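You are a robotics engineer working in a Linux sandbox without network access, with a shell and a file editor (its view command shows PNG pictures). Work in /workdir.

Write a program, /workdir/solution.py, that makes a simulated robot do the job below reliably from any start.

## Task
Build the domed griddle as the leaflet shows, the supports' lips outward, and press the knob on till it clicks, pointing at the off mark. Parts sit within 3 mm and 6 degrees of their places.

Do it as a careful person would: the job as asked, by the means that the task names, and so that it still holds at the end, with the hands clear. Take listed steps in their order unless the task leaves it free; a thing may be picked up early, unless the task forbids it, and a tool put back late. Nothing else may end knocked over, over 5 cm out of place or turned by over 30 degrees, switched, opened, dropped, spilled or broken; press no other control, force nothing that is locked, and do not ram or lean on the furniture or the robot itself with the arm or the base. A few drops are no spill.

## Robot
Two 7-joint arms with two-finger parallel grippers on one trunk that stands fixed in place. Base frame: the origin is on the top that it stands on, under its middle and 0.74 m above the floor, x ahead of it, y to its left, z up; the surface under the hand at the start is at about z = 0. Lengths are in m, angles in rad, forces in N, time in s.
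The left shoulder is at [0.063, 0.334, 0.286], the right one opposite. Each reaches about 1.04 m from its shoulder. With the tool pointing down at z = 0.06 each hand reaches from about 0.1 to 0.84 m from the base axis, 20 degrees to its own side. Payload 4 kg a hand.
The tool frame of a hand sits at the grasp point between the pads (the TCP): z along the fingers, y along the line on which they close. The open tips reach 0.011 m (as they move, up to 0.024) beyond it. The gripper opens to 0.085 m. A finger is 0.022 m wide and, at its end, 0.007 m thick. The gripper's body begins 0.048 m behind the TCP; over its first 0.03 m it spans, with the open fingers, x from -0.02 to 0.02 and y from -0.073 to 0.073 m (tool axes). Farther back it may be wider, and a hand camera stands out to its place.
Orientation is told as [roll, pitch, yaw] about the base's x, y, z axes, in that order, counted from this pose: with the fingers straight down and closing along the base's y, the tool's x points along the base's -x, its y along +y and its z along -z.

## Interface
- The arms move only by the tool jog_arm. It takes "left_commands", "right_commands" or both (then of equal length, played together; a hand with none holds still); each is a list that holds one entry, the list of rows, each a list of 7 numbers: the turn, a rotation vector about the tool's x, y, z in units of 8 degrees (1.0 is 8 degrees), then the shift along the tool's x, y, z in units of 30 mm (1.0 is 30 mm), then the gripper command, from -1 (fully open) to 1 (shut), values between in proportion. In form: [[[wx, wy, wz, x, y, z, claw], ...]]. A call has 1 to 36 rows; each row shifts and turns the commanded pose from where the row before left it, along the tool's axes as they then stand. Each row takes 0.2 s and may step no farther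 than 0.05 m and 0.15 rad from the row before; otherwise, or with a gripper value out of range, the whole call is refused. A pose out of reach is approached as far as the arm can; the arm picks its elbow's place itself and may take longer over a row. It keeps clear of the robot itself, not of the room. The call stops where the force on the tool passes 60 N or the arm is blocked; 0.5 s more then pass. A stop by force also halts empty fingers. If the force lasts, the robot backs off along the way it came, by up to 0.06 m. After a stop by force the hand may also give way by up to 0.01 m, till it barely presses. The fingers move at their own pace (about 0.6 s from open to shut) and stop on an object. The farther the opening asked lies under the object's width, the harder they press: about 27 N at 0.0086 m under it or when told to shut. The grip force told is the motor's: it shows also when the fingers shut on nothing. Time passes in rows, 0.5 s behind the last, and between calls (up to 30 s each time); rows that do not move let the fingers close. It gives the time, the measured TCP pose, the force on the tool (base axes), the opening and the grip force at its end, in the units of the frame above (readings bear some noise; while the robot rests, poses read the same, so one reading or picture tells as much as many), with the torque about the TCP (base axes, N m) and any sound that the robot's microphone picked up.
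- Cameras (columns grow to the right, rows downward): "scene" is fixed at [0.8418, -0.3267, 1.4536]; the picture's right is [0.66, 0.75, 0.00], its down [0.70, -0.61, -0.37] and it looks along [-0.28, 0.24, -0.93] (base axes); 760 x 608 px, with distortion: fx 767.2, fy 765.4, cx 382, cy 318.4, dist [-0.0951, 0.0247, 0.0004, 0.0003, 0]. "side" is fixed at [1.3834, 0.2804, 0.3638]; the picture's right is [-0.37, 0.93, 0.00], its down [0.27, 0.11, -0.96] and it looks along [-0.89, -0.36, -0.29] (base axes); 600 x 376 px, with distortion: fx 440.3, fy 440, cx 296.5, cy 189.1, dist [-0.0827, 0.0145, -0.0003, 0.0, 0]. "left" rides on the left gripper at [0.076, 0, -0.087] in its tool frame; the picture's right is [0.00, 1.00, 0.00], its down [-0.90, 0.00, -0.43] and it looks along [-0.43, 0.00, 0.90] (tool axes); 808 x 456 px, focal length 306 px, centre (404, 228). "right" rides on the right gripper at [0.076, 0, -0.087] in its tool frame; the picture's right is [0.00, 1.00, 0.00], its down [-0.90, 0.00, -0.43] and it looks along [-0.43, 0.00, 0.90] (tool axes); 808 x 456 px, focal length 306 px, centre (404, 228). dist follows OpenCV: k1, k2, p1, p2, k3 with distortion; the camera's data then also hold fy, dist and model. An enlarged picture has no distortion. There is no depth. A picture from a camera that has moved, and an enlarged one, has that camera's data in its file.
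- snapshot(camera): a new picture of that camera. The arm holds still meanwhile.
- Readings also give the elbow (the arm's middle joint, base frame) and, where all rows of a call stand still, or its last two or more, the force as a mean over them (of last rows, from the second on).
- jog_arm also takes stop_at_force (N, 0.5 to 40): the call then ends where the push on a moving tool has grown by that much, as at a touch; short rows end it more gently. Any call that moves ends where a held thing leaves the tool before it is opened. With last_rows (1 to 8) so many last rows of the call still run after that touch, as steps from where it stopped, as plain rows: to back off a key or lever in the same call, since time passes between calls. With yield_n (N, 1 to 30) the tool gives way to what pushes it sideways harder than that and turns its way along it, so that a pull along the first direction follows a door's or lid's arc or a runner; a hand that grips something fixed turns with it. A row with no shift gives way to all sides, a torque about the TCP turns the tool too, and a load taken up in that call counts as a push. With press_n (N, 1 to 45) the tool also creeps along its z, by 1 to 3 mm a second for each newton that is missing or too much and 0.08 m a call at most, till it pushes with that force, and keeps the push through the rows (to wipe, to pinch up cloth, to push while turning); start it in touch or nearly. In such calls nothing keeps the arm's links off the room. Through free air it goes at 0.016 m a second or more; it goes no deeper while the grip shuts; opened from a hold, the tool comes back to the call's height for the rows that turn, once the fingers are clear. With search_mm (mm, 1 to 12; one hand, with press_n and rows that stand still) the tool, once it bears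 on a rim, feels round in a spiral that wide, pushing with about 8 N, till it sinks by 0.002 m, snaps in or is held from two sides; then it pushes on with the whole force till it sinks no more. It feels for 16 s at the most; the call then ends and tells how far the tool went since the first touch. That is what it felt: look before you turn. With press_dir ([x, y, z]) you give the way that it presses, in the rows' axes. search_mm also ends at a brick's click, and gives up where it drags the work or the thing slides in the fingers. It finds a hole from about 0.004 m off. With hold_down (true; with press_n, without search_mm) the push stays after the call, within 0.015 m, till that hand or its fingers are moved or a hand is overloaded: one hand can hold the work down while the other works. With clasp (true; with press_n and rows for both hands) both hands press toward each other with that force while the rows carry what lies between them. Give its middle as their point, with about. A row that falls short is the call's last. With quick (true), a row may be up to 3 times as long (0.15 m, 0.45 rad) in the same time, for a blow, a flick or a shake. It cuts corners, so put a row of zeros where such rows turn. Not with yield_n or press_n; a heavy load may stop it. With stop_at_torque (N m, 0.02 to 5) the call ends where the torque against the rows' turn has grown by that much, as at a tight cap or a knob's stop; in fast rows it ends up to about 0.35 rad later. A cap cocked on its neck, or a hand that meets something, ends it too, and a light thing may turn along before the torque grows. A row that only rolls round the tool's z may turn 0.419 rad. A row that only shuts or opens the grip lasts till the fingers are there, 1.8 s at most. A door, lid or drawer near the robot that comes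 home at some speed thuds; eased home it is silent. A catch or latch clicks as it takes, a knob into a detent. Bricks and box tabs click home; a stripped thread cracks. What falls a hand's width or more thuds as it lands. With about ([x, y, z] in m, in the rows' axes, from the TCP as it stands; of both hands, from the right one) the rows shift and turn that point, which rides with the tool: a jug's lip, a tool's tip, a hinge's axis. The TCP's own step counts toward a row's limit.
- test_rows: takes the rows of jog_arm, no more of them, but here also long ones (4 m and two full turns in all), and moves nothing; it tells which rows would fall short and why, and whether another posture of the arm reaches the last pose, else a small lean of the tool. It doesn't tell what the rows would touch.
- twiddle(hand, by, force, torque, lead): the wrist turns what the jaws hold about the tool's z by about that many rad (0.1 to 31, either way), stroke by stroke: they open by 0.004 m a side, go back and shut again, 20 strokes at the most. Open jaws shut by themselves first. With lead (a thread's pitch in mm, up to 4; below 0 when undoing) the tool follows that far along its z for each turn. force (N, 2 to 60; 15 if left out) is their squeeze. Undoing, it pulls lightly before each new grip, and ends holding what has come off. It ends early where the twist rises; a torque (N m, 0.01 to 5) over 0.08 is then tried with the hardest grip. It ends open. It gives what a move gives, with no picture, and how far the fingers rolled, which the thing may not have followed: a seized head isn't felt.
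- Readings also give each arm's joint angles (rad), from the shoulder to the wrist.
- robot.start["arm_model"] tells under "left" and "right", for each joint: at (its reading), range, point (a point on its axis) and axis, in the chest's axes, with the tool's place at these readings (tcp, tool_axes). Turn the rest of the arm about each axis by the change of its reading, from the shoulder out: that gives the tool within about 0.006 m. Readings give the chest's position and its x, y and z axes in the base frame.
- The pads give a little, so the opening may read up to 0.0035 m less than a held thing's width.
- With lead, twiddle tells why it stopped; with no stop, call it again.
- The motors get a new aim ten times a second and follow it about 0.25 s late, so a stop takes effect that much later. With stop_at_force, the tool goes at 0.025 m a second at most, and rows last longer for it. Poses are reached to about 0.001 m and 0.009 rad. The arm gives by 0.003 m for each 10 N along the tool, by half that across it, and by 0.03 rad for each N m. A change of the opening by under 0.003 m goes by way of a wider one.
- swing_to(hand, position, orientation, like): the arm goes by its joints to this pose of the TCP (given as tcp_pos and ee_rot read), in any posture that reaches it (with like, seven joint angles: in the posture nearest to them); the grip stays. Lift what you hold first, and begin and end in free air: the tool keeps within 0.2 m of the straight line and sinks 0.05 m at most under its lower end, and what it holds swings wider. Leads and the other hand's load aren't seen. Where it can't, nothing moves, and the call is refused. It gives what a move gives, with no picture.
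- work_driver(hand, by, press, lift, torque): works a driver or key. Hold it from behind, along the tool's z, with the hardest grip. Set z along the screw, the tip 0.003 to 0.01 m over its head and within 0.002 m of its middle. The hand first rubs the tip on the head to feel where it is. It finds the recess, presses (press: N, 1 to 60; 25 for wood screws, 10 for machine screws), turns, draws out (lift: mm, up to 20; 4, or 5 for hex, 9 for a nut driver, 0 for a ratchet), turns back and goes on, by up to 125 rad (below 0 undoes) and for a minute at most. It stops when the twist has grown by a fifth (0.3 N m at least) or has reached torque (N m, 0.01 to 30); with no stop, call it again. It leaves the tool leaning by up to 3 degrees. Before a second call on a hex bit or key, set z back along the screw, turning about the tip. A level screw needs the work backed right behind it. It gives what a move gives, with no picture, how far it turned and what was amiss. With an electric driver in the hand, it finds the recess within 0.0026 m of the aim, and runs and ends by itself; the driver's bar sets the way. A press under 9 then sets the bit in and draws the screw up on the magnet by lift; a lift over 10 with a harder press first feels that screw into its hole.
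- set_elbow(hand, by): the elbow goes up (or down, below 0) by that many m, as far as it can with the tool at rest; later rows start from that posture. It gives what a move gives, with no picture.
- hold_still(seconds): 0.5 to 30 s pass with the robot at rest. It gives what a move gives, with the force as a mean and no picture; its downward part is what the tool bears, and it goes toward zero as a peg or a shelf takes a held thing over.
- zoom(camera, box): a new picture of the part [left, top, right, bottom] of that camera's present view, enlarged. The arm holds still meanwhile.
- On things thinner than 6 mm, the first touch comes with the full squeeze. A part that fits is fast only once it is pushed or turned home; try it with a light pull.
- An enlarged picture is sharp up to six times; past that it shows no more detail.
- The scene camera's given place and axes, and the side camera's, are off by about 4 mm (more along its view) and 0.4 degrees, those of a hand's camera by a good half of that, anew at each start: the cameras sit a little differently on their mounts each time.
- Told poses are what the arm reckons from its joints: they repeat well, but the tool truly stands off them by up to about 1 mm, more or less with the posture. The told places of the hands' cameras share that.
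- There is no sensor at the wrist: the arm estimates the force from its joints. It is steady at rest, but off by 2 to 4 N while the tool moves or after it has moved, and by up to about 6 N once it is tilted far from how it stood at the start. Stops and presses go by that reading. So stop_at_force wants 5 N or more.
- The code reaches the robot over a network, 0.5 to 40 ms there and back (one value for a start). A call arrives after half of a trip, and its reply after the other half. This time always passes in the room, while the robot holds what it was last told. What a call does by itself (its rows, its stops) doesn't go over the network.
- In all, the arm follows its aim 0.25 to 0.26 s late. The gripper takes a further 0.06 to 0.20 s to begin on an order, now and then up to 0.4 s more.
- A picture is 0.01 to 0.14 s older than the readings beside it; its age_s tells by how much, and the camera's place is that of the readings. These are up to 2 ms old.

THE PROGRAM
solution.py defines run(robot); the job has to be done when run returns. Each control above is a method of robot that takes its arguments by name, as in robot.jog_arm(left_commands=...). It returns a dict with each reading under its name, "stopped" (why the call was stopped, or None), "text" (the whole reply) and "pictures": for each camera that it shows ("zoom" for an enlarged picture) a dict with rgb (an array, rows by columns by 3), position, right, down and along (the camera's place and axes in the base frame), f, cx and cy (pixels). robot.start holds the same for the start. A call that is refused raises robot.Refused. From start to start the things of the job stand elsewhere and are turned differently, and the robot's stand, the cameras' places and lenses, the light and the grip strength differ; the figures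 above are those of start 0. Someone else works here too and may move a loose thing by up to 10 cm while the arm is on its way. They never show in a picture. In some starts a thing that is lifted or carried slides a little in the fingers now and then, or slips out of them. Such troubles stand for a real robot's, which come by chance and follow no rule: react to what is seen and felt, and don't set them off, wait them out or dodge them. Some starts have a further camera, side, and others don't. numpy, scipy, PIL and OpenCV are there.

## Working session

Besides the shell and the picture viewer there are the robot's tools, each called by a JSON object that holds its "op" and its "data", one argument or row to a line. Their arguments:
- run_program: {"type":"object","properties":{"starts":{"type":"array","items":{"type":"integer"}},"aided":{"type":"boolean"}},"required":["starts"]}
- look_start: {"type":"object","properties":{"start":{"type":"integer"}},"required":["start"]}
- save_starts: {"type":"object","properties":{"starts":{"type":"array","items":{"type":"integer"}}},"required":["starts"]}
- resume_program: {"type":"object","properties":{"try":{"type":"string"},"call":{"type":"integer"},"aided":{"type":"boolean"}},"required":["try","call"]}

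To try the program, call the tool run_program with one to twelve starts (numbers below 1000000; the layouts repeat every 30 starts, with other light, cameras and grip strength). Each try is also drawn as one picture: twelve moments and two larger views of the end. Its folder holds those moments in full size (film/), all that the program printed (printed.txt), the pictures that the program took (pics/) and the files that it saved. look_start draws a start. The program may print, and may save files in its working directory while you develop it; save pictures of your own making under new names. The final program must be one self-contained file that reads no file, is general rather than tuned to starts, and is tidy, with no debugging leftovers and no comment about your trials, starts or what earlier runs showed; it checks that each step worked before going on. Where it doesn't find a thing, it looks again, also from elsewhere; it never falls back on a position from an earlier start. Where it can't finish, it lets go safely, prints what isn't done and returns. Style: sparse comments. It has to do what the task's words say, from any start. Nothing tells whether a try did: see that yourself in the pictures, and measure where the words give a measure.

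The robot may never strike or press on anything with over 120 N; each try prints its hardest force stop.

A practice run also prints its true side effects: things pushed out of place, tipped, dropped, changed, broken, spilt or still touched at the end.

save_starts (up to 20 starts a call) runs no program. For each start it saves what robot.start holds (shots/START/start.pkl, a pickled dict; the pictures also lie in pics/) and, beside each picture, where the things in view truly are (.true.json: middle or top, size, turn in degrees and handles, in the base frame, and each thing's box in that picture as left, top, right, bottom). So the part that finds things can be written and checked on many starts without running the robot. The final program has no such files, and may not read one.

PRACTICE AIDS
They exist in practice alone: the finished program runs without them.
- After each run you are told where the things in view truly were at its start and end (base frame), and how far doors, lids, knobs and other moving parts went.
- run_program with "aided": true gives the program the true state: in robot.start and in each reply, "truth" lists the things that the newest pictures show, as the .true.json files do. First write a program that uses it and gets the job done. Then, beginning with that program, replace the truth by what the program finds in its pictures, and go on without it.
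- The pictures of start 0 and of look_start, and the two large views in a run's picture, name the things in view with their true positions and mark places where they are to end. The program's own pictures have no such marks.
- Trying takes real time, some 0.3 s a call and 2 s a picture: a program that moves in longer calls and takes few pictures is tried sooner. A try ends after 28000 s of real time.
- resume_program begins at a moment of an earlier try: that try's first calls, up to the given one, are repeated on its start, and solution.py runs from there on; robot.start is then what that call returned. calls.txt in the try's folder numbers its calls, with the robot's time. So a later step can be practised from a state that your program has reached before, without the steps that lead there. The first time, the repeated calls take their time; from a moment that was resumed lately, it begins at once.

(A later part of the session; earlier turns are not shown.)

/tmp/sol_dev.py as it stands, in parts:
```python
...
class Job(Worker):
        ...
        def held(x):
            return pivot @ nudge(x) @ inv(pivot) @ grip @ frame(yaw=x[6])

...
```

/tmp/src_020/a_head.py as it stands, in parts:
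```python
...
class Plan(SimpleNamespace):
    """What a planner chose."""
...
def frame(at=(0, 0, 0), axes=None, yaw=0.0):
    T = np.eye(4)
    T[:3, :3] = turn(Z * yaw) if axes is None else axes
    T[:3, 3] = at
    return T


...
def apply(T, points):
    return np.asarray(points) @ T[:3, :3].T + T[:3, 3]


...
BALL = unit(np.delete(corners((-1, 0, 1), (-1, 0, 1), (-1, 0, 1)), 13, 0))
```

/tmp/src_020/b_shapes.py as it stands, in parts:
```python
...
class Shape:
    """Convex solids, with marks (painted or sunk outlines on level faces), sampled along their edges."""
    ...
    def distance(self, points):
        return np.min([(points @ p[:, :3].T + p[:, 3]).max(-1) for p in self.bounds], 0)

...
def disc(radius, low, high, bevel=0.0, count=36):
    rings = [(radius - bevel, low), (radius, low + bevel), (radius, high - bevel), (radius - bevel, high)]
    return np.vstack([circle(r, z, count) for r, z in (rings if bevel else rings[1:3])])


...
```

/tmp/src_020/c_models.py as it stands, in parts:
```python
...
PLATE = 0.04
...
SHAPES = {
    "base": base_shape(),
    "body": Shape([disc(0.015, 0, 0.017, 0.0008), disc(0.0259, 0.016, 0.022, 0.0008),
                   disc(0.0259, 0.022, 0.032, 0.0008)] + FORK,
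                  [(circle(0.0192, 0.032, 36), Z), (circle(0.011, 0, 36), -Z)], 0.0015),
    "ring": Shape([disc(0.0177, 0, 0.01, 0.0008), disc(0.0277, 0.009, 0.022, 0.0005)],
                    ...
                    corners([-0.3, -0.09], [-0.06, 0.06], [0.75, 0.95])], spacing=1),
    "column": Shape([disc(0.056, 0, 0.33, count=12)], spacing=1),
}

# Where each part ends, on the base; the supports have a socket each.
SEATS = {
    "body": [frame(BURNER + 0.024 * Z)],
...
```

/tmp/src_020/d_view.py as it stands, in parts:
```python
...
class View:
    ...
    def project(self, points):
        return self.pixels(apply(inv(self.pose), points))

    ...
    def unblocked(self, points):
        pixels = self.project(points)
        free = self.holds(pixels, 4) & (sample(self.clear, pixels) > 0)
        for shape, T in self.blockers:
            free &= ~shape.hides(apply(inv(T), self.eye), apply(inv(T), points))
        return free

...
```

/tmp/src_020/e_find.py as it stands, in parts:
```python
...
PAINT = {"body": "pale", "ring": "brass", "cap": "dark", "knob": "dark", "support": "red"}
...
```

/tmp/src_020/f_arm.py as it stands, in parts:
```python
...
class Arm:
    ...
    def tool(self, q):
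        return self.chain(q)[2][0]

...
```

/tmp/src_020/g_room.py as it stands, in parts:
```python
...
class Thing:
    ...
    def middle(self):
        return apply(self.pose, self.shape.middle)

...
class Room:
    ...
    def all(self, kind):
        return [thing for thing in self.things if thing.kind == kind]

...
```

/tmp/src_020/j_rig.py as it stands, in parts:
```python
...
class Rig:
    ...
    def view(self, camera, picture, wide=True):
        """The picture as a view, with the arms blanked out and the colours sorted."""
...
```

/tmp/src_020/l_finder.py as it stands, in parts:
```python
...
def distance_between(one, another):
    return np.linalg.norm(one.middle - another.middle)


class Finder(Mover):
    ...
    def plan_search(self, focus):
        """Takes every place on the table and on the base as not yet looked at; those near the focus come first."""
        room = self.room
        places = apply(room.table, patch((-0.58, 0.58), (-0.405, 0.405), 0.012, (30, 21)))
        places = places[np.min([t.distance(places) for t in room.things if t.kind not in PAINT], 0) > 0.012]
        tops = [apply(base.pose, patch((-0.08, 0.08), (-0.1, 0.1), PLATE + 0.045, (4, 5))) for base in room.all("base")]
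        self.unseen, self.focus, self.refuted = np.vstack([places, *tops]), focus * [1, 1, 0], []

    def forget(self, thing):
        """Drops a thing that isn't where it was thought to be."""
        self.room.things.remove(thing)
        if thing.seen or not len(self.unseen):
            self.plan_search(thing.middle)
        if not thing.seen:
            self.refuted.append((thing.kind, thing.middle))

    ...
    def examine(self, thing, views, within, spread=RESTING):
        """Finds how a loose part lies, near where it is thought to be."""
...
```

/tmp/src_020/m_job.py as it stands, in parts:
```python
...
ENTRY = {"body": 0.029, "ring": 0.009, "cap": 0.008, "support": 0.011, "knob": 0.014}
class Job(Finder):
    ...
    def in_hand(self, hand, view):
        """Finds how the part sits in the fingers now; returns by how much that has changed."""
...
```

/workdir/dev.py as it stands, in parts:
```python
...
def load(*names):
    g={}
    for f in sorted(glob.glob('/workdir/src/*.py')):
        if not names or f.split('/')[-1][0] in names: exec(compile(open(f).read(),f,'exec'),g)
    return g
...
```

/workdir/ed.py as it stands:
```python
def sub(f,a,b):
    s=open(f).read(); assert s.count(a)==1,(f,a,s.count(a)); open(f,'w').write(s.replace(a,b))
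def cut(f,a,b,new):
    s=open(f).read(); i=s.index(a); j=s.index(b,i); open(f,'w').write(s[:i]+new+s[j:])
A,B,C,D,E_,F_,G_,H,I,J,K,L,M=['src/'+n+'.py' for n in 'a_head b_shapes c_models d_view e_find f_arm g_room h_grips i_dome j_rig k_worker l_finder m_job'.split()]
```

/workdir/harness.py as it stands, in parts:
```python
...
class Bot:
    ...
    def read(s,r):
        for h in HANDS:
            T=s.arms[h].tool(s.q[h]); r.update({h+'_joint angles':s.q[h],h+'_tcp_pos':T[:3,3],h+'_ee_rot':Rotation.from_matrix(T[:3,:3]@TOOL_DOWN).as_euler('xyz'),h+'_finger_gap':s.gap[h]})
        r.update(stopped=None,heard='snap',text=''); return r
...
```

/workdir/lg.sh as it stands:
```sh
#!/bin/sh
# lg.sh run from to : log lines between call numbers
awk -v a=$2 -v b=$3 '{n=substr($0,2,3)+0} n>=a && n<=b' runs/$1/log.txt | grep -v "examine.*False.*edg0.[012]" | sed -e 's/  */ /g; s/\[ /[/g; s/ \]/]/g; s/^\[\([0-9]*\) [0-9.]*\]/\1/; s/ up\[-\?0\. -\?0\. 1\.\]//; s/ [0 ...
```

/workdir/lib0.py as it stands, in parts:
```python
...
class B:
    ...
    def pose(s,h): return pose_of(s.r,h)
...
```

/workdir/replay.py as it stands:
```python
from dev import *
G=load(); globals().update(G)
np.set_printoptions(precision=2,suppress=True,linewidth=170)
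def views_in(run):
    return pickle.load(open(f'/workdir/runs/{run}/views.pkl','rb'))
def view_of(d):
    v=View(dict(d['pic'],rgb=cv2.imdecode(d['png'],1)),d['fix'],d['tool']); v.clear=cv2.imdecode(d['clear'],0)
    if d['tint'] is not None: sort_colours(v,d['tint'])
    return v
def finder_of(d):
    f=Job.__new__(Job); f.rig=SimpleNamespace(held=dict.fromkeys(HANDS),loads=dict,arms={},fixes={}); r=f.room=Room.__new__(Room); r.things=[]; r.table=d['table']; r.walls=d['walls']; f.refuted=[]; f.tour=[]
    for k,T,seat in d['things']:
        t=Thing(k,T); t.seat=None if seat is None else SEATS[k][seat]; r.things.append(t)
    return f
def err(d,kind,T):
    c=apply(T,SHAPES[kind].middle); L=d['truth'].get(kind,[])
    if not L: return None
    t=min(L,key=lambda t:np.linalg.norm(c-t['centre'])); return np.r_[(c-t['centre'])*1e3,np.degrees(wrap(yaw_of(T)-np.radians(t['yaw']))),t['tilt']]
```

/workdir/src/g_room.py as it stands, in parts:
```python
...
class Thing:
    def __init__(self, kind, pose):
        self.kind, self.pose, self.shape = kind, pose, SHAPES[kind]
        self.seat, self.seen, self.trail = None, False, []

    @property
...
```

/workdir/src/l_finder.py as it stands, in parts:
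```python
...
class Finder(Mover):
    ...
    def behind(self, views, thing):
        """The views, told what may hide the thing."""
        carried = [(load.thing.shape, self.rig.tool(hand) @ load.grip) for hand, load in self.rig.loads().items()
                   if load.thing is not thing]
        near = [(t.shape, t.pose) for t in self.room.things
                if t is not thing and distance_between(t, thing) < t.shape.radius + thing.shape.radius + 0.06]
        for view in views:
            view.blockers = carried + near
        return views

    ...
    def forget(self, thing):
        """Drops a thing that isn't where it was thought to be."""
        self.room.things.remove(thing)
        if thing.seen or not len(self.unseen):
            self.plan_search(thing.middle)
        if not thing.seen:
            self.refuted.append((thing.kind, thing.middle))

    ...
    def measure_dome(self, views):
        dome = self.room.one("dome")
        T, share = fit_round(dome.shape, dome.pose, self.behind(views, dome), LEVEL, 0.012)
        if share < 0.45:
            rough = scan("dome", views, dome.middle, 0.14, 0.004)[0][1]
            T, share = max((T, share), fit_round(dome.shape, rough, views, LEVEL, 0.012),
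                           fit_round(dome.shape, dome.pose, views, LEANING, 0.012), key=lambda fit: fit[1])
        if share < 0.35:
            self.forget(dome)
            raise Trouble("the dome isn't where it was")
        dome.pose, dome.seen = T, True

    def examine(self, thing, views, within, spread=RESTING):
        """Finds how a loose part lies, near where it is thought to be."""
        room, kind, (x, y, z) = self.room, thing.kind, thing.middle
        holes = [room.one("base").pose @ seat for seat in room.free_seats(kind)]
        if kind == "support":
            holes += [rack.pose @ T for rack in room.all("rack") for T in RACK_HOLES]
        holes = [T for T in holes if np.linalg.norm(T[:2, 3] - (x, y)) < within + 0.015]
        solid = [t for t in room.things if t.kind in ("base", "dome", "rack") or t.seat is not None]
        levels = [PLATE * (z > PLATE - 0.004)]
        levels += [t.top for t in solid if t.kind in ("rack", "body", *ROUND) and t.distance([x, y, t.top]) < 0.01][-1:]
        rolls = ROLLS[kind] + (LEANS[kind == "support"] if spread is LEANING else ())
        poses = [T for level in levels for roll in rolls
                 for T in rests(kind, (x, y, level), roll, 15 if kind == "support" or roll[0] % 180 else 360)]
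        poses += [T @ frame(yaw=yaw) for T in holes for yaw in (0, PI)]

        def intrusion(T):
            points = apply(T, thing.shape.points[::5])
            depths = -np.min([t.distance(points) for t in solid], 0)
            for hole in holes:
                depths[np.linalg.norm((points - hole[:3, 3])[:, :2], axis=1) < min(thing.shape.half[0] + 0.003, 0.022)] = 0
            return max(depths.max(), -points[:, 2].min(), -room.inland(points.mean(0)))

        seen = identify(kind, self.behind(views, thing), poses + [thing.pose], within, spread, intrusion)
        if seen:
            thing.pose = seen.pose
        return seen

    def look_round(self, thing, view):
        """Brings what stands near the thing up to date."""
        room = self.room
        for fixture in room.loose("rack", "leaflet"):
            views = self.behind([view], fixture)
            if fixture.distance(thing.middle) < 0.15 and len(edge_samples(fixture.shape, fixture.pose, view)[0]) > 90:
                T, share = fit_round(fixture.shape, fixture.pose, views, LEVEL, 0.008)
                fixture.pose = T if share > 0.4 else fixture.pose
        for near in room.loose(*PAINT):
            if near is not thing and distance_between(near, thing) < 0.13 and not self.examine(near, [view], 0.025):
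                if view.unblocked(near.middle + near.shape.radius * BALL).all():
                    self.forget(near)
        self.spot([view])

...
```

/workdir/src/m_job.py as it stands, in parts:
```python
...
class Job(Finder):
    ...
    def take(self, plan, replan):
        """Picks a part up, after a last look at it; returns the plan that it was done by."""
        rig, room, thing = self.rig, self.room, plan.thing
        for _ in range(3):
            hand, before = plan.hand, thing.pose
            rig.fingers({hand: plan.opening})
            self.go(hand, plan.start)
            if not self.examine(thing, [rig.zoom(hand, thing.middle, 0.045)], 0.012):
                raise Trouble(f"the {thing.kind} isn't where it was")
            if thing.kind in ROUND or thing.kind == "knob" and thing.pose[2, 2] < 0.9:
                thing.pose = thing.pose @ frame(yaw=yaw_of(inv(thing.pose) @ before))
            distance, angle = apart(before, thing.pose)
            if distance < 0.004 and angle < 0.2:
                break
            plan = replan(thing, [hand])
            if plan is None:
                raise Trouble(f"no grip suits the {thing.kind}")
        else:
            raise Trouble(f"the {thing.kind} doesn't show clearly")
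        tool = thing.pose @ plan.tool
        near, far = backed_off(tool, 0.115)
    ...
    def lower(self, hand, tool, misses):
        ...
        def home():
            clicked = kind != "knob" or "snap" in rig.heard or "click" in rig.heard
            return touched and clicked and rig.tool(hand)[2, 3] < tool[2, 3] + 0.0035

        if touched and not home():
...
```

View /tmp/m.png

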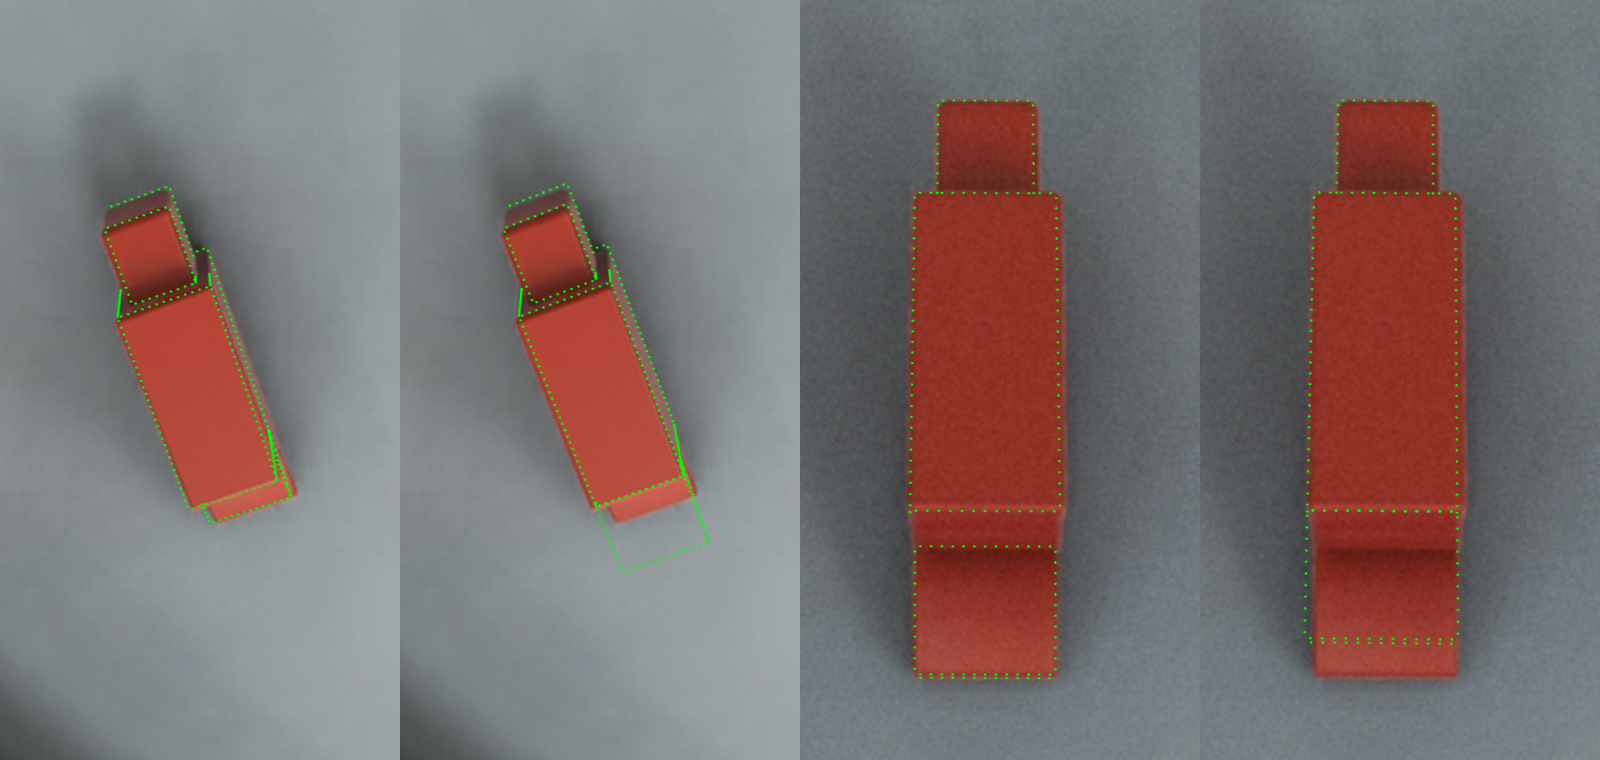

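```bash
cd /workdir && F='NONE\|settle\|rack fit\|leaflet fit'; ./lg.sh 020_start3 270 286 190 | grep -v "$F"; echo ....; ./lg.sh 020_start1 162 178 190 | grep -v "$F"; echo ....; ./lg.sh 020_start1 224 238 190 | grep -v "$F"; echo ....; ./lg.sh 020_start7 233 248 190 | grep -v "$F"; echo ....; ./lg.sh 020_start29 218 234 190 | grep -v "$F"
```

```text
270 examine support True col0.86 edg0.74 [507.3 -173. 10.9] yaw-69.8 up[-1. -0. 0.] ERR[0. -0.5 -0.] dyaw-64.8 tilt90
270 plan_move support left goal[509.5 111.1 41.6] yaw-4.2 c1.5 w0.0132 lean0
270 > study support
271 . swing 0 r[631.4 -329.3 338.8] F[0.8 -0.5 -0.1] g0.012 dq0.01 
272 . swing 0 l[344.4 -83.6 145.5] F[2. 0. 0.4] g0.012 dq0.02 
273 examine knob True col0.50 edg0.59 [416.6 -177.4 0.] yaw18.4 ERR[-0.4 -0.4 -0.7] dyaw2.4 tilt0
274 examine support True col0.84 edg0.90 [326.7 -80.1 6.7] yaw-92.0 up[-0. -1. -0.] ERR[-0.5 0. -0.3] dyaw-0.0 tilt90
274 plan_move support left goal[509.5 111.1 41.6] yaw-4.2 c4.1 w0.0218 lean40
274 > take
275 . jog_a 1 l[344.6 -83.4 145.6] F[2.2 -0.2 0.1] g0.0347 
276 . swing 0 l[386.6 -82.3 114.8] F[1.5 -1.7 -1.5] g0.0347 dq0.01 
277 examine support True col0.84 edg0.80 [326.1 -79.7 6.9] yaw-92.1 up[-0. -1. -0.] ERR[-1. 0.3 -0.2] dyaw-0.1 tilt90
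278 . jog_a 1 l[385.2 -82.4 114.7] F[0.9 -2.6 -1.2] g0.0347 
279 . jog_a 20 stop_=7 l[363.9 -81. 27.1] F[1.1 -0.8 0.6] g0.0347 
280 . jog_a 1 l[364. -80.7 27.9] F[0.3 -1.2 0.1] g0.0 
280 ! take the support isn't gripped
280 ! fit_part the support isn't gripped
281 . jog_a 1 l[364. -80.7 27.9] F[0.2 -1.4 0.1] g0.012 
282 . jog_a 8 l[392.6 -81.5 139.8] F[-0.5 -0.4 -1.1] g0.012 
282 > fit_part support
282 > study support
283 . swing 0 l[409.1 535.2 199.8] F[1.8 -0.1 0.3] g0.012 dq0.02 
284 . swing 0 r[534.3 -175.8 131.2] F[0.1 -0.7 0.2] g0.012 dq0.05 
285 examine knob True col0.34 edg0.60 [416.4 -176.9 0.] yaw12.8 ERR[-0.6 0.1 -0.7] dyaw-3.2 tilt0
286 examine support True col0.88 edg0.75 [507.4 -173.3 10.9] yaw-62.7 up[-1. -0. 0.] ERR[0.1 -0.7 -0.] dyaw-57.7 tilt90
286 plan_move support right goal[509.5 111.1 41.6] yaw-4.2 c4.3 w0.0218 lean40
286 > study support
....
162 examine support True col0.89 edg0.59 [322.4 -114.1 6.7] yaw-127.2 up[-0. -1. -0.] ERR[0. 0.3 -2.3] dyaw-0.2 tilt90
162 examine support True col0.91 edg0.73 [321.9 -114.1 10.4] yaw-127.1 up[-0.07 -1. -0.03] ERR[-0.5 0.4 0.6] dyaw-0.1 tilt90
162 > study support
163 . swing 0 r[315.8 3.8 127.] F[0.7 -2. -0.4] g0.0661 dq0.03 
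165 examine support True col0.90 edg0.84 [296. 21. 6.6] yaw47.1 up[-0. 1. -0.] ERR[-0.1 0.4 -0.4] dyaw0.1 tilt90
165 plan_move support left goal[328.5 449.4 6.6] yaw7.8 up[-0. -1. -0.] c3.8 w0.0517 lean10
165 > take
166 . jog_a 1 l[51.3 73.1 329.3] F[0. 0.2 -0.8] g0.0605 
167 . swing 0 r[439.3 62. 748.7] F[-0.4 1.3 -2.5] g0.0661 dq0.04 
168 . swing 0 l[328.7 -148.9 115.] F[-0.6 -0.2 -0.1] g0.0605 dq0.03 
169 examine support True col0.80 edg0.73 [321.5 -115.4 6.7] yaw-127.1 up[-0. -1. -0.] ERR[-0.9 -1. -2.3] dyaw-0.1 tilt90
170 . jog_a 1 l[327.2 -151. 114.4] F[-0.3 -0.4 -0.9] g0.0605 
171 . jog_a 19 stop_=7 l[330.8 -146.2 25.] F[-0.4 -0.3 1.] g0.0605 
172 . jog_a 1 l[329.8 -146.3 25.3] F[-0.6 -0.7 0.2] g0.0409 
172 ! take the support isn't gripped
172 ! fit_part the support isn't gripped
173 . jog_a 1 l[329.9 -146.3 25.3] F[-0.5 -0.5 -0.1] g0.0533 
174 . jog_a 9 l[324.7 -152.3 140.8] F[-0.2 -1. -1.] g0.0533 
174 > fit_part support
174 > study support
175 . swing 0 l[286.2 328.8 415.8] F[-0.6 0.3 0.5] g0.0533 dq0.03 
176 . swing 0 r[316. 3.9 126.3] F[0.5 0.8 0.9] g0.0661 dq0.06 
178 examine support True col0.91 edg0.87 [296.1 21.4 6.7] yaw46.8 up[-0. 1. 0.] ERR[-0. 0.7 -0.3] dyaw-0.2 tilt90
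178 > study support
....
224 . swing 0 l[175.7 24.3 128.2] F[-0.6 -0.2 -0.4] g0.0625 dq0.08 
225 examine knob True col0.44 edg0.49 [81.5 -36.2 -0.] yaw131.3 ERR[-0.5 -1.2 -0.7] dyaw3.3 tilt0
226 examine support True col0.92 edg0.85 [168.7 -0.7 6.6] yaw-15.9 up[0. -1. -0.] ERR[-0.2 0.2 -0.4] dyaw0.1 tilt90
226 plan_move support left goal[374.2 647.9 7.7] yaw-85.3 up[-0.11 -0.99 0.01] c3.6 w0.0517 lean6
226 > take
227 . jog_a 1 l[175.9 24.1 127.9] F[-0.1 -0.3 -0.6] g0.0736 
228 . swing 0 l[325.1 -142.9 114.5] F[-1. 0.5 -0.1] g0.0596 dq0.01 
229 examine support True col0.89 edg0.79 [320. -110. 7.] yaw-130.5 up[-0.11 -0.99 0.01] ERR[-0.4 0.2 -0.8] dyaw-0.5 tilt90
230 . jog_a 1 l[325.7 -142.1 115.9] F[-0.8 -0.6 -0.9] g0.0596 
231 . jog_a 20 stop_=7 l[328.1 -141. 23.8] F[-1. -0.3 -0.3] g0.0596 
232 . jog_a 1 l[328.4 -140.9 24.] F[-2. -0.5 -0.5] g0.0409 
232 ! take the support isn't gripped
232 ! fit_part the support isn't gripped
233 . jog_a 1 l[328.4 -140.8 23.9] F[-1.3 0.5 -0.7] g0.0533 
234 . jog_a 8 l[324.9 -145.4 139.4] F[-1.4 0. 0.] g0.0533 
234 > fit_part support
234 > study support
235 . swing 0 l[177.1 23.4 126.9] F[0.1 -0.5 -0.6] g0.0533 dq0.09 
236 examine knob True col0.43 edg0.50 [81.8 -36.1 -0.] yaw131.3 ERR[-0.2 -1.1 -0.7] dyaw3.3 tilt0
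237 examine support True col0.92 edg0.85 [169.1 -0.7 6.7] yaw-15.9 up[0.01 -1. -0.] ERR[0.2 0.2 -0.3] dyaw0.1 tilt90
237 > study support
238 . swing 0 l[412.5 120.7 343.9] F[-1.1 0.8 -0.7] g0.0533 dq0.15 
238 route right 4
....
233 examine support True col0.91 edg0.75 [262.6 -231.5 6.5] yaw1.0 up[-0. 1. 0.] ERR[0.1 -1.3 -0.4] dyaw0.0 tilt90
234 examine support True col0.69 edg0.71 [136.8 -209.6 6.7] yaw71.9 up[-0.01 1. -0.] ERR[-0.7 -0.6 -0.4] dyaw-0.1 tilt90
234 plan_move support left goal[474.2 199.5 6.6] yaw91.0 up[-0. 1. 0.] c3.3 w0.0218 lean0
234 > take
235 . jog_a 1 l[569.2 -11.3 144.6] F[-3.3 -1. 0.9] g0.0352 
236 . swing 0 r[579. -328.6 532.7] F[0. 0.2 -1.1] g0.012 dq0.15 
236 route left 2
237 . swing 0 l[504.1 -14.5 160.2] F[-0.9 -0.8 0.6] g0.0352 dq0.00 
238 . swing 0 l[262.7 -261.3 115.1] F[-1.5 0.2 -0.4] g0.0352 dq0.02 
239 examine support True col0.91 edg0.87 [262.5 -229.7 6.6] yaw1.2 up[-0. 1. 0.] ERR[0. 0.5 -0.3] dyaw0.2 tilt90
240 . jog_a 1 l[264.1 -259.1 115.] F[-1.3 -0.2 0.4] g0.0352 
241 . jog_a 18 stop_=7 l[263.4 -259.3 25.7] F[-3.1 -0.7 0.3] g0.0352 
242 . jog_a 1 l[263.4 -259.3 25.6] F[-3. -0.7 0.1] g0.0 
242 ! take the support isn't gripped
242 ! fit_part the support isn't gripped
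243 . jog_a 1 l[263.4 -259.2 25.6] F[-2.9 -0.7 -0.1] g0.012 
244 . jog_a 8 l[263.9 -258.9 139.4] F[-1.7 0.9 -3.] g0.012 
244 > fit_part support
244 > study support
245 . swing 0 l[307.9 261.1 329.4] F[-2.3 -1.7 0.] g0.012 dq0.05 
246 . swing 0 r[186.8 -195.4 121.3] F[0.2 1. 1.2] g0.012 dq0.05 
247 > forget support
247 spotted support [206. -232. 0.] yaw0.0 ERR[5. 17. 18.8] dyaw-3.0 tilt90
248 examine support True col0.69 edg0.71 [136.8 -209.4 6.7] yaw71.8 up[-0.01 1. -0.] ERR[-0.7 -0.4 -0.3] dyaw-0.2 tilt90
248 plan_move support right goal[188.3 23.1 6.8] yaw26.8 up[-0.01 1. -0.] c6.1 w0.0407 lean30
248 > take
....
218 . swing 0 l[440.4 -208.1 145.9] F[0.7 -2.8 -1.5] g0.0119 dq0.02 
219 examine support True col0.88 edg0.69 [410.8 -223.8 6.6] yaw-17.2 up[-0. -1. 0.] ERR[0.4 0.9 -0.4] dyaw-0.2 tilt90
220 examine support True col0.89 edg0.75 [410.8 -223.3 6.6] yaw-16.9 up[0. -1. -0.] ERR[0.3 1.4 -0.4] dyaw0.1 tilt90
220 > study support
221 . swing 0 l[416.9 -199.1 127.1] F[0. -2.7 0.9] g0.0119 dq0.03 
222 examine support True col0.88 edg0.76 [410.8 -223.4 6.6] yaw-16.3 up[0. -1. -0.] ERR[0.1 1.5 -0.4] dyaw0.7 tilt90
223 examine support True col0.88 edg0.74 [411. -223.4 6.6] yaw-16.9 up[0. -1. 0.] ERR[0.5 1.4 -0.4] dyaw0.1 tilt90
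223 plan_move support left goal[547.7 262.4 6.6] yaw118.7 up[0. -1. -0.] c3.1 w0.0218 lean0
223 > take
224 . jog_a 1 l[417. -199. 126.8] F[0.3 -0.9 1.] g0.0349 
225 . swing 0 l[419.8 -194.6 115.1] F[-0.8 -2.6 -0.1] g0.0349 dq0.01 
226 examine support True col0.88 edg0.86 [411. -223.5 6.6] yaw-17.3 up[-0. -1. -0.] ERR[0.7 1.2 -0.4] dyaw-0.3 tilt90
227 . jog_a 1 l[419.9 -194.5 115.] F[0.4 -1.2 -1.8] g0.0349 
228 . jog_a 19 stop_=7 l[420.3 -194.7 63.8] F[0.5 -0.7 1.7] g0.0353 STOP in row 13 (left hand): touch 
228 ! take the hand met something
228 ! fit_part the hand met something
229 . jog_a 7 l[419. -194.6 140.7] F[0. -0.6 -1.1] g0.0349 
229 > fit_part support
229 > study support
230 . swing 0 l[317. 329. 330.] F[0.3 -1.2 0.9] g0.0349 dq0.07 
231 . swing 0 r[417.4 -197.4 126.9] F[0.2 1. 1.6] g0.0241 dq0.04 
232 examine support True col0.88 edg0.59 [410.7 -223. 6.6] yaw-16.4 up[-0. -1. -0.] ERR[0. 1.8 -0.4] dyaw0.6 tilt90
233 examine support True col0.84 edg0.60 [410.9 -223.4 6.7] yaw-16.6 up[0. -1. -0.] ERR[0.3 1.4 -0.3] dyaw0.4 tilt90
233 > study support
234 . swing 0 r[417.7 -197.3 126.9] F[-0.9 0.8 1.] g0.0241 dq0.04 
```

```bash
cd /workdir && F='NONE\|settle\|rack fit\|leaflet fit'; ./lg.sh 020_start16 266 310 190 | grep -v "$F"; echo ....; ./lg.sh 020_start3 408 450 190 | grep -v "$F" | head -60
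```

```text
266 . test every row is in reach
267 . jog_a 29 l[613. 18.2 148.] F[4.3 3.5 -2.4] g0.0179 r[374.4 -84.4 150.8] F[-4.7 0.4 -2.1] g0.0176 
267 carry
269 measure_base [503.7 -59.8 0.1] yaw22.6 ERR[-1.2 0.2 2.6] dyaw-0.4 tilt0 share0.59
269 dome fit [495.1 -37.6 115.] yaw22.4 ERR[-0.8 -0.6 0.3] dyaw0.4 tilt0 share0.64
270 . test every row is in reach
271 . jog_a 4 l[613.1 16.8 131.5] F[3.9 2.3 -1.7] g0.0179 r[374.1 -85.7 133.4] F[-4.9 1.2 -2.4] g0.0176 
271 carry
273 measure_base [503.9 -59.7 0.1] yaw22.5 ERR[-1. 0.3 2.6] dyaw-0.5 tilt0 share0.63
273 dome fit [495.3 -39.1 98.1] yaw22.5 ERR[-0.7 -1.1 0.4] dyaw0.5 tilt0 share0.66
274 . test every row is in reach
275 . jog_a 3 l[613.6 16.5 131.3] F[3.8 2.4 -1.4] g0.0179 r[374.5 -85.8 133.4] F[-4. 1.1 -2.9] g0.0176 
275 carry
276 . test every row is in reach
277 . jog_a 11 stop_=6 l[613.7 16.6 116.4] F[2.9 2. -0.8] g0.0179 r[374.9 -85.7 118.6] F[-5.4 1.7 -1.8] g0.0176 STOP in row 10 (right hand): touch 
277 carry
278 . jog_a 1 l[612.7 16.2 116.6] F[1. 1.7 0.5] g0.0339 r[376.4 -84.7 118.1] F[-2.8 3.4 0.] g0.0339 
279 . jog_a 6 l[607.4 25.6 181.5] F[0.3 1.4 0.6] g0.0339 r[376.3 -78.2 183.8] F[0.8 2.8 0.] g0.0339 
281 measure_base [503.4 -59.5 -0.] yaw22.5 ERR[-1.5 0.5 2.5] dyaw-0.5 tilt0 share0.58
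281 dome fit [496.8 -37.3 83.3] yaw22.0 ERR[-1.1 0.7 0.6] dyaw-0.0 tilt0 share0.48
281 ! fit_dome the dome may not sit right
281 > fit_dome
282 . swing 0 l[631.8 329.2 339.1] F[0.3 0.8 0.1] g0.0339 dq0.02 
283 . swing 0 r[492.8 -63.1 306.] F[-2.3 3.8 -0.5] g0.0339 dq0.02 
284 measure_base [504.2 -61.4 -0.1] yaw22.6 ERR[-0.8 -1.4 2.4] dyaw-0.4 tilt0 share0.69
284 dome fit [497.6 -38.7 81.9] yaw22.0 up[-0.01 -0.01 1.] ERR[-0.3 -0.4 -0.8] dyaw0.0 tilt0 share0.75
284 dome fit [497.5 -38.8 81.9] yaw22.1 up[-0.01 -0.01 1.] ERR[-0.3 -0.5 -0.8] dyaw0.1 tilt0 share0.75
284 plan_carry c1.0 [495.7 -40.7 81.6] yaw22.6 left w0.018 lean0
285 . jog_a 1 l[631.8 328.7 338.9] F[0. 1. 0.2] g0.0323 r[492.5 -62.8 306.] F[-2.1 3.6 0.2] g0.0323 
286 . swing 0 r[449.9 -222.4 199.] F[-0.7 5.1 1.8] g0.0323 dq0.03 
287 . swing 0 l[618.4 10.6 201.6] F[-0.2 1.4 0.9] g0.0323 dq0.04 
288 . swing 0 r[377.5 -87. 201.5] F[-2.6 3.4 0.9] g0.0323 dq0.05 
290 dome fit [497.3 -38.2 82.] yaw22.2 up[-0.01 -0.01 1.] ERR[-0.5 0.1 -0.7] dyaw0.2 tilt0 share0.52
291 . jog_a 1 l[618.4 11.7 202.] F[-0.1 1. 0.4] g0.0323 r[377.5 -87.1 202.4] F[-2.4 3.9 0.8] g0.0323 
292 . jog_a 21 stop_=7 l[617.3 10.7 116.9] F[-0.2 1.8 1.1] g0.0323 r[376.5 -87.9 119.2] F[-1.4 3.5 2.3] g0.0323 
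293 . jog_a 1 l[617.3 10.7 117.1] F[-0.1 1.5 0.9] g0.0176 r[376.7 -87.9 119.2] F[-0.5 3.4 3.3] g0.0179 
294 . test every row is in reach
295 . jog_a 5 l[615. 9.3 157.] F[1. 0.9 -1.4] g0.0176 r[375.5 -91.4 158.5] F[-2.8 2.6 -1.1] g0.0176 
295 carry
297 measure_base [504.1 -60.1 -0.1] yaw22.6 ERR[-0.9 -0.1 2.4] dyaw-0.4 tilt0 share0.78
297 dome fit [494.9 -41.2 121.5] yaw22.9 ERR[-1. -0.1 -0.2] dyaw-0.1 tilt0 share0.76
298 . test every row is in reach
299 . jog_a 5 l[616. 9.9 133.9] F[0. 2.1 -0.9] g0.0176 r[375.5 -89.3 134.5] F[-1.5 1. -1.3] g0.0179 
299 carry
301 measure_base [504. -60.1 -0.] yaw22.7 ERR[-0.9 -0.1 2.5] dyaw-0.3 tilt0 share0.73
301 dome fit [495.3 -39.3 97.5] yaw22.5 ERR[-0.7 -0.4 -0.2] dyaw0.5 tilt1 share0.76
302 . test every row is in reach
303 . jog_a 3 l[616. 10.2 134.] F[-1.2 1.8 -1.3] g0.0176 r[375.6 -89.4 134.7] F[-1.5 1. -1.6] g0.0179 
303 carry
304 . test every row is in reach
305 . jog_a 11 stop_=6 l[616.1 9.8 117.6] F[-1.4 1.8 1.1] g0.0176 r[375.8 -89.9 119.4] F[-0.9 1.2 -2.1] g0.0179 STOP in row 11 (right hand): touch 
305 carry
306 . jog_a 1 l[616.1 9.8 117.5] F[-1. 1.4 0.8] g0.0339 r[375.5 -89.3 119.6] F[-1.4 2.9 -0.6] g0.0339 
307 . jog_a 6 l[616. 10.1 183.3] F[-0.9 1.6 0.1] g0.0339 r[375.5 -89.3 185.] F[-1.4 2. -0.4] g0.0339 
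309 measure_base [505. -61.4 -0.1] yaw22.7 ERR[0. -1.4 2.4] dyaw-0.3 tilt0 share0.59
309 dome fit [495.9 -39.6 82.6] yaw22.4 ERR[0. -0.6 -0.] dyaw0.4 tilt0 share0.67
....
408 . jog_a 6 l[413.8 -168.6 115.4] F[1.5 0.9 0.8] g0.0328 
408 route left 2
409 . swing 0 l[332.3 8.3 154.6] F[1.3 -0.1 0.] g0.0328 dq0.02 
409 FORCED DROP knob [332.3 8.3 154.6]
412 . jog_a 2 l[332.4 8.3 154.6] F[0.6 -1. 0.4] g0.0 
412 ! fit_part the knob slipped out of the fingers
413 . jog_a 1 l[332.4 8.3 154.6] F[0.5 -0.8 0.3] g0.012 
413 > fit_part knob
414 spotted knob [350. -44. 0.] yaw0.0 ERR[-2. -2. -0.7] dyaw-151.0 tilt180
414 plan_move knob left goal[283.5 127.8 41.1] yaw-93.9 c1.8 w0.033 lean10
414 > study knob
415 . swing 0 l[351.1 -43.7 129.7] F[0.5 0.4 0.8] g0.012 dq0.02 
417 examine knob True col0.57 edg0.57 [352.7 -41.8 -0.] yaw-79.8 ERR[0.7 0.2 -0.7] dyaw129.2 tilt180
417 plan_move knob left goal[283.5 127.8 41.1] yaw-93.9 c1.8 w0.033 lean0
417 > take
418 . jog_a 1 l[351. -43.4 129.9] F[1.8 0.4 1.5] g0.0459 
419 . swing 0 l[352.6 -42.1 115.2] F[1.4 0.1 0.4] g0.0459 dq0.02 
420 examine knob True col0.58 edg0.60 [352.8 -41.3 -0.] yaw-49.8 ERR[0.8 0.7 -0.7] dyaw159.2 tilt180
420 plan_move knob left goal[283.5 127.8 41.1] yaw-93.9 c1.8 w0.033 lean10
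421 . jog_a 1 l[352.5 -42.1 115.1] F[1.8 0.1 0.4] g0.0459 
422 . swing 0 l[357.5 -35. 115.4] F[1.2 -1.2 0.8] g0.0459 dq0.01 
423 examine knob True col0.61 edg0.87 [352. -42.1 20.6] yaw135.1 up[-0. -0. -1.] ERR[0. -0.1 -0.7] dyaw-15.9 tilt180
423 ! take no grip suits the knob
423 ! fit_part no grip suits the knob
423 > fit_part knob
423 > study knob
424 . swing 0 l[353.2 -41.7 130.1] F[0. 0.5 0.3] g0.0459 dq0.04 
426 examine knob True col0.57 edg0.56 [352.4 -41.6 -0.] yaw-69.4 ERR[0.4 0.5 -0.7] dyaw139.6 tilt180
427 . swing 0 l[610.9 178.3 338.9] F[2.2 2. 0.9] g0.0459 dq0.00 
428 . swing 0 r[351.5 -40.1 130.] F[0.4 -2.6 -0.2] g0.012 dq0.01 
429 examine knob True col0.46 edg0.79 [352.3 -41.5 20.4] yaw-50.3 up[0. 0. -1.] ERR[0.3 0.5 -0.9] dyaw158.7 tilt180
429 examine knob True col0.44 edg0.58 [354.8 -41.7 2.7] yaw14.7 up[0.14 -0.05 0.99] ERR[1.2 0.5 1.9] dyaw-136.3 tilt180
429 plan_move knob left goal[517.7 -367.7 16.5] yaw45.0 up[0. 1. 0.] c4.3 w0.033 lean30
429 plan_move knob left goal[344.8 -141.1 16.5] yaw30.0 up[-0.5 0.87 0.] c4.7 w0.033 lean50
429 plan_move knob right goal[347.3 -140.1 16.5] yaw-165.0 up[0.87 -0.5 0.] c3.8 w0.033 lean40
429 plan_move knob right goal[350. -139.7 16.5] yaw129.6 up[1. -0. 0.] c3.8 w0.033 lean40
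429 plan_move knob right goal[359.9 -152.7 16.5] yaw-105.0 up[0.87 0.5 -0.] c4.3 w0.033 lean50
429 plan_move knob left goal[234.9 -97.3 16.5] yaw-75.0 up[0.5 0.87 0.] c4.0 w0.033 lean30
429 > take
430 . jog_a 1 r[351.6 -40.4 130.3] F[-0.3 -1.2 1.] g0.0459 
431 . swing 0 r[372. -65.2 115.4] F[-1.7 0.4 -0.1] g0.0459 dq0.02 
432 examine knob True col0.07 edg0.88 [352.2 -40.9 20.6] yaw114.9 up[-0. 0. -1.] ERR[0.2 1. -0.7] dyaw-36.1 tilt180
433 . jog_a 1 r[371.8 -64.4 114.] F[-1. -1.3 1.2] g0.0459 
434 . jog_a 20 stop_=7 r[358.5 -48.5 27.1] F[-0.8 -0.7 1.8] g0.0459 
435 . jog_a 1 r[358.3 -48.6 27.6] F[-0.7 -0.5 0.7] g0.0319 
436 . jog_a 8 r[371.6 -64.8 115.7] F[-0.6 0.2 -2.4] g0.0319 
436 > set_down right
436 route right 3
437 . swing 0 r[248.4 -36.6 141.9] F[-0.1 0.9 -0.6] g0.0319 dq0.02 
438 . swing 0 r[340.5 -119.8 127.] F[-1.4 -0.5 -1.] g0.0319 dq0.00 
439 . swing 0 r[349.8 -88.6 149.8] F[0.6 -0.1 0.4] g0.0319 dq0.01 
440 . jog_a 6 r[351. -133.1 56.4] F[0.4 1.2 2.6] g0.0319 
440 > ease_down
441 . jog_a 11 stop_=6 r[351.5 -132.9 25.5] F[0. 0.5 3.1] g0.0319 STOP in row 10 (right hand): touch 
442 . jog_a 1 r[351.4 -132.9 25.4] F[-0.4 -0.7 2.4] g0.0417 
443 . jog_a 9 r[350.7 -93.7 140.2] F[0.1 0.1 0.7] g0.0417 
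443 > fit_part knob
443 > study knob
444 . swing 0 r[352.4 -149.1 135.3] F[0.6 0.6 -0.3] g0.0417 dq0.03 
446 examine knob True col0.30 edg0.64 [351.8 -136.5 15.5] yaw-179.4 up[-0.91 -0.42 -0.] ERR[0.9 1.2 -0.5] dyaw-11.4 tilt85
```

```bash
cd /workdir && python3 - <<'E'
from ed import *
sub(C,'''    "column": Shape([disc(0.056, 0, 0.33, count=12)], spacing=1),
}
''','''    "column": Shape([disc(0.056, 0, 0.33, count=12)], spacing=1),
}
# The rim of the lip's narrow top shows only as an outline.
SHAPES["support"].sharp &= SHAPES["support"].points[:, 2] < 0.0515
''')
sub(G_,'''        self.seat, self.seen, self.trail = None, False, []
''','''        self.seat, self.trail = None, []
        self.rough, self.studied = kind in PAINT, False
''')
s=open(L).read()
s=s.replace('thing.seen','thing.studied').replace('dome.seen','dome.studied'); open(L,'w').write(s)
s=open(M).read()
s=s.replace('thing.seen','thing.studied'); open(M,'w').write(s)
sub(L,'''        near = [(t.shape, t.pose) for t in self.room.things
                if t is not thing and distance_between(t, thing) < t.shape.radius + thing.shape.radius + 0.06]
''','''        near = [(t.shape, t.pose) for t in self.room.things if t is not thing and not t.rough
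                and distance_between(t, thing) < t.shape.radius + thing.shape.radius + 0.06]
''')
sub(L,'''        def intrusion(T):
            points = apply(T, thing.shape.points[::5])
            depths = -np.min([t.distance(points) for t in solid], 0)
''','''        twins = [t.middle for t in room.all(kind) if t is not thing and not t.rough]

        def intrusion(T):
            points = apply(T, thing.shape.points[::5])
            if any(np.linalg.norm(apply(T, thing.shape.middle) - twin) < 0.01 for twin in twins):
                return np.inf
            depths = -np.min([t.distance(points) + 0.008 * (t.kind == "leaflet") for t in solid], 0)
''')
sub(L,'''t.kind in ("base", "dome", "rack") or t.seat is not None]
        levels''','''t.kind in ("base", "dome", "rack", "leaflet") or t.seat is not None]
        levels''')
sub(L,'''        if seen:
            thing.pose = seen.pose
        return seen

    def look_round''','''        if seen:
            thing.pose, thing.rough = seen.pose, False
        return seen

    def look_round''')
sub(L,'''            if near is not thing and distance_between(near, thing) < 0.13 and not self.examine(near, [view], 0.025):
                if view.unblocked(near.middle + near.shape.radius * BALL).all():
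                    self.forget(near)
''','''            if near is not thing and distance_between(near, thing) < 0.13:
                seen = self.examine(near, [view], 0.025)
                if not seen and seen.colour < 0.3 and view.unblocked(near.middle + near.shape.radius * BALL).all():
                    room.things.remove(near)
                    self.plan_search(near.middle)
''')
sub(M,'''        for _ in range(3):
            hand, before = plan.hand, thing.pose
''','''        for tolerance in (1, 1.5, 2.5):
            hand, before = plan.hand, thing.pose
''')
sub(M,"if distance < 0.004 and angle < 0.2:","if distance < 0.004 * tolerance and angle < 0.2 * tolerance:")
sub(M,'''            return touched and clicked and rig.tool(hand)[2, 3] < tool[2, 3] + 0.0035
''','''            slack = min(0.0035 + 0.001 * misses, 0.6 * ENTRY[kind])
            return touched and clicked and rig.tool(hand)[2, 3] < tool[2, 3] + slack
''')
E
cat > reg.py <<'E'
"""regression on stored zoom views: reg.py mode kinds runs..."""
from replay import *
from multiprocessing import Pool
import os
def fo(d):
    f=finder_of(d)
    for t in f.room.things: t.rough=False
    return f
def work(run):
    out=[]
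    for d in views_in(run):
        if d['wide'] or d['camera']=='scene' or d['tint'] is None: continue
        if sys.argv[1]=='ex' and not d['held']:
            f=fo(d); v=view_of(d)
            c=[(np.linalg.norm(v.project(t.middle)-v.size/2),i) for i,t in enumerate(f.room.things) if t.kind in PAINT]
            if not c or min(c)[0]>100: continue
            th=f.room.things[min(c)[1]]
            if th.kind not in sys.argv[2].split(',') or th.seat is not None: continue
            e0=err(d,th.kind,th.pose)
            if e0 is None or np.linalg.norm(e0[:2])>25: continue
            th.pose=frame([*th.middle[:2],PLATE*(th.middle[2]>0.04)])
            s=f.examine(th,[v],0.028); out.append((run,d['call'],th.kind,bool(s),s.colour,s.edges,np.degrees(np.arccos(s.pose[2,2]*.99999)),err(d,th.kind,s.pose)))
        if sys.argv[1]=='held' and d['camera'] in d['held']:
            k,grip=d['held'][d['camera']]
            if k not in sys.argv[2].split(','): continue
            f=fo(d); v=view_of(d); f.rig.held[d['camera']]=l=Plan(thing=Thing(k,None),grip=grip)
            e0=err(d,k,v.tool@grip)
            try: f.in_hand(d['camera'],v); ok=True
            except Trouble: ok=False
            out.append((run,d['call'],k,ok,e0,err(d,k,v.tool@l.grip)))
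    return out
if __name__=='__main__':
    cv2.setNumThreads(1)
    runs=[r.split('/')[-2] for p in sys.argv[4:] for r in sorted(glob.glob(f'/workdir/runs/{p}_*/views.pkl'))]
    with Pool(2) as P: R=sum(P.map(work,runs,1),[])
    pickle.dump(R,open(f'/tmp/{sys.argv[3]}.pkl','wb')); print(len(R))
E
export OMP_NUM_THREADS=1 OPENBLAS_NUM_THREADS=1; time python3 reg.py held support h_new 018 019 020
sed -i 's/^SHAPES\["support"\].sharp/#&/' src/c_models.py; python3 reg.py held support h_old 018 019 020; sed -i 's/^#SHAPES\["support"\].sharp/SHAPES["support"].sharp/' src/c_models.py
python3 - <<'E'
import pickle,numpy as np
np.set_printoptions(precision=2,suppress=True,linewidth=170)
for n in ('h_old','h_new'):
    R=pickle.load(open(f'/tmp/{n}.pkl','rb')); E=np.array([r[5] for r in R]); E0=np.array([r[4] for r in R]); ok=np.array([r[3] for r in R])
    print(n,ok.mean(),'lat',np.percentile(np.linalg.norm(E[:,:2],axis=1),[50,75,90,97,100]),'z',np.percentile(E[:,2],[0,3,10,50,90,97,100]),'flip',(np.abs(E[:,3])>90).sum())
print('before lat',np.percentile(np.linalg.norm(E0[:,:2],axis=1),[50,75,90,97,100]),'z',np.percentile(E0[:,2],[0,3,10,50,90,97,100]),(np.abs(E0[:,3])>90).sum())
E
```

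```text
114
114
h_old 1.0 lat [0.79 1.26 2.3  3.17 4.84] z [-10.45  -1.02  -0.49   0.39   4.01   5.44   5.96] flip 2
h_new 1.0 lat [0.8  1.29 2.24 3.29 5.12] z [-9.28 -3.09 -0.67  0.33  3.9   5.57  6.03] flip 2
before lat [0.95 1.44 2.39 2.83 4.3 ] z [-5.62 -1.52 -1.15  0.14  3.7   5.5   5.96] 2
real	0m23.610s
user	0m42.619s
sys	0m1.987s
```

```bash
cd /workdir && python3 - <<'E'
import pickle,numpy as np
np.set_printoptions(precision=1,suppress=True,linewidth=170)
A=pickle.load(open('/tmp/h_old.pkl','rb'));B=pickle.load(open('/tmp/h_new.pkl','rb'))
for a,b in zip(A,B):
    if max(np.linalg.norm(a[5][:3]),np.linalg.norm(b[5][:3]),np.linalg.norm(b[4][:3]))>2.3: print(a[0],a[1],'prior',a[4],'old',a[5][:4],'new',b[5][:4])
E
```

```text
018_start0 130 prior [-1.6  2.  -0.2 -0.2  0. ] old [-1.3  0.7  0.1 -0.4] new [-1.1  0.6  0.1 -0.5]
018_start1 109 prior [ 0.5  0.3  0.3 -0.6  0. ] old [ 0.3 -0.6 -0.1 -0.6] new [-0.5 -3.6 -6.3 -0.5]
018_start24 120 prior [ 0.3 -0.8  2.5 -0.3  1. ] old [ 0.7 -0.5  1.3 -0.3] new [ 0.6 -0.5  1.3 -0.3]
018_start24 645 prior [ 0.2 -0.8  2.8  0.6  0. ] old [ 1.8 -0.1 -5.4  0.6] new [ 1.4 -0.3 -4.3  0.6]
018_start24 651 prior [ 2.   0.5 -5.6  0.5  4. ] old [ 2.1  0.5 -5.7  0.6] new [ 1.9  0.4 -5.   0.6]
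018_start28 136 prior [-0.1 -0.1  3.  -0.   1. ] old [-0.1 -0.   0.3  0. ] new [-0.3 -0.   0.4 -0. ]
018_start28 177 prior [-0.2  0.5  2.6  0.1  1. ] old [-1.3 -0.6  1.  -0. ] new [-1.3 -0.6  1.  -0. ]
018_start3 151 prior [-0.1  2.2  2.2 -0.   1. ] old [ 0.9  0.4  1.6 -0.2] new [ 0.9  0.4  1.6 -0.2]
018_start3 210 prior [-0.  -0.1  6.   0.2  0. ] old [-2.4  0.1  5.6  0.2] new [-2.1  0.   5.   0.2]
018_start3 219 prior [-1.9  0.5  5.9 -0.2  0. ] old [-2.2  0.5  6.  -0.2] new [-2.2  0.5  6.  -0.2]
018_start3 228 prior [-2.7 -0.2  5.5 -0.3  0. ] old [-2.6 -0.3  5.8 -0.2] new [-2.6 -0.3  5.8 -0.2]
018_start3 237 prior [-2.6  0.1  5.5 -0.1  0. ] old [-2.5  0.   5.2 -0. ] new [-2.8  0.1  5.7 -0.1]
018_start3 246 prior [-2.2  0.1  5.  -0.2  1. ] old [-2.3  0.1  5.1 -0.2] new [-2.5  0.1  5.3 -0.2]
018_start3 255 prior [-2.2  0.2  5.7 -0.2  0. ] old [-2.1  0.3  5.9 -0.3] new [-2.1  0.3  5.8 -0.3]
018_start7 126 prior [ 1.9 -1.4 -0.5 -0.7  1. ] old [ 1.6 -0.8 -0.5 -0.6] new [ 1.6 -0.8 -0.5 -0.6]
018_start7 157 prior [-0.1 -1.8  1.7  0.3  1. ] old [ 0.1 -0.8  1.1  0.3] new [ 0.1 -0.8  1.1  0.3]
019_start18 262 prior [-0.5 -0.4  5.4  0.5  1. ] old [-0.6 -0.2 -0.1  0.6] new [-0.7 -0.6 -0.9  0.6]
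019_start4 148 prior [-1.2  0.   3.1  0.2  0. ] old [-0.   0.8  1.6  0.3] new [-0.1  0.7  1.5  0.3]
020_start10 405 prior [  3.5  -2.5  -1.5  -0.1 165. ] old [  4.   -2.7 -10.5  -0.1] new [ 4.2 -2.9 -9.3 -0.1]
020_start10 411 prior [  3.3  -1.5  -1.3  -0.5 165. ] old [ 3.8 -1.7 -1.1 -0.5] new [ 3.8 -1.8 -0.5 -0.5]
020_start15 276 prior [ -1.   -1.8   1.  179.8   0. ] old [ -0.8  -1.6   1.7 180. ] new [ -0.5  -1.    1.1 180. ]
020_start15 284 prior [  -1.2   -2.1    2.2 -179.4    0. ] old [  -1.2   -2.1    1.9 -179.4] new [  -1.1   -1.8    1.4 -179.4]
020_start15 350 prior [-0.8 -0.5  4.9 -0.   0. ] old [ 0.3  1.8  3.3 -0. ] new [-0.8 -0.4 -1.2  0. ]
020_start15 358 prior [1.  2.2 3.5 0.5 0. ] old [1.2 3.  4.  0.7] new [1.1 2.8 3.7 0.7]
020_start15 366 prior [0.5 2.5 3.5 0.6 0. ] old [0.7 2.6 4.3 0.5] new [0.6 2.4 4.  0.5]
020_start15 374 prior [ 1.2  2.6  4.7 -0.1  1. ] old [1.3 2.9 4.4 0. ] new [1.3 3.  4.7 0. ]
020_start15 383 prior [1.2 3.1 4.  0.5 1. ] old [1.1 3.  4.1 0.6] new [1.1 3.1 4.3 0.6]
020_start15 392 prior [1.4 2.4 4.2 0.6 1. ] old [1.3 2.1 4.7 0.6] new [1.3 2.2 4.8 0.6]
020_start29 295 prior [ 1.2 -2.2 -0.2  1.   2. ] old [-0.  -0.6  0.7  0.9] new [-0.  -0.6  0.7  0.9]
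020_start3 343 prior [-0.   0.2  3.5  0.1  2. ] old [0.1 1.  4.  0.2] new [0.1 1.  4.  0.2]
020_start3 352 prior [-0.3  1.   3.8  0.2  1. ] old [-0.3  0.6  4.   0.2] new [-0.3  0.6  4.1  0.2]
```

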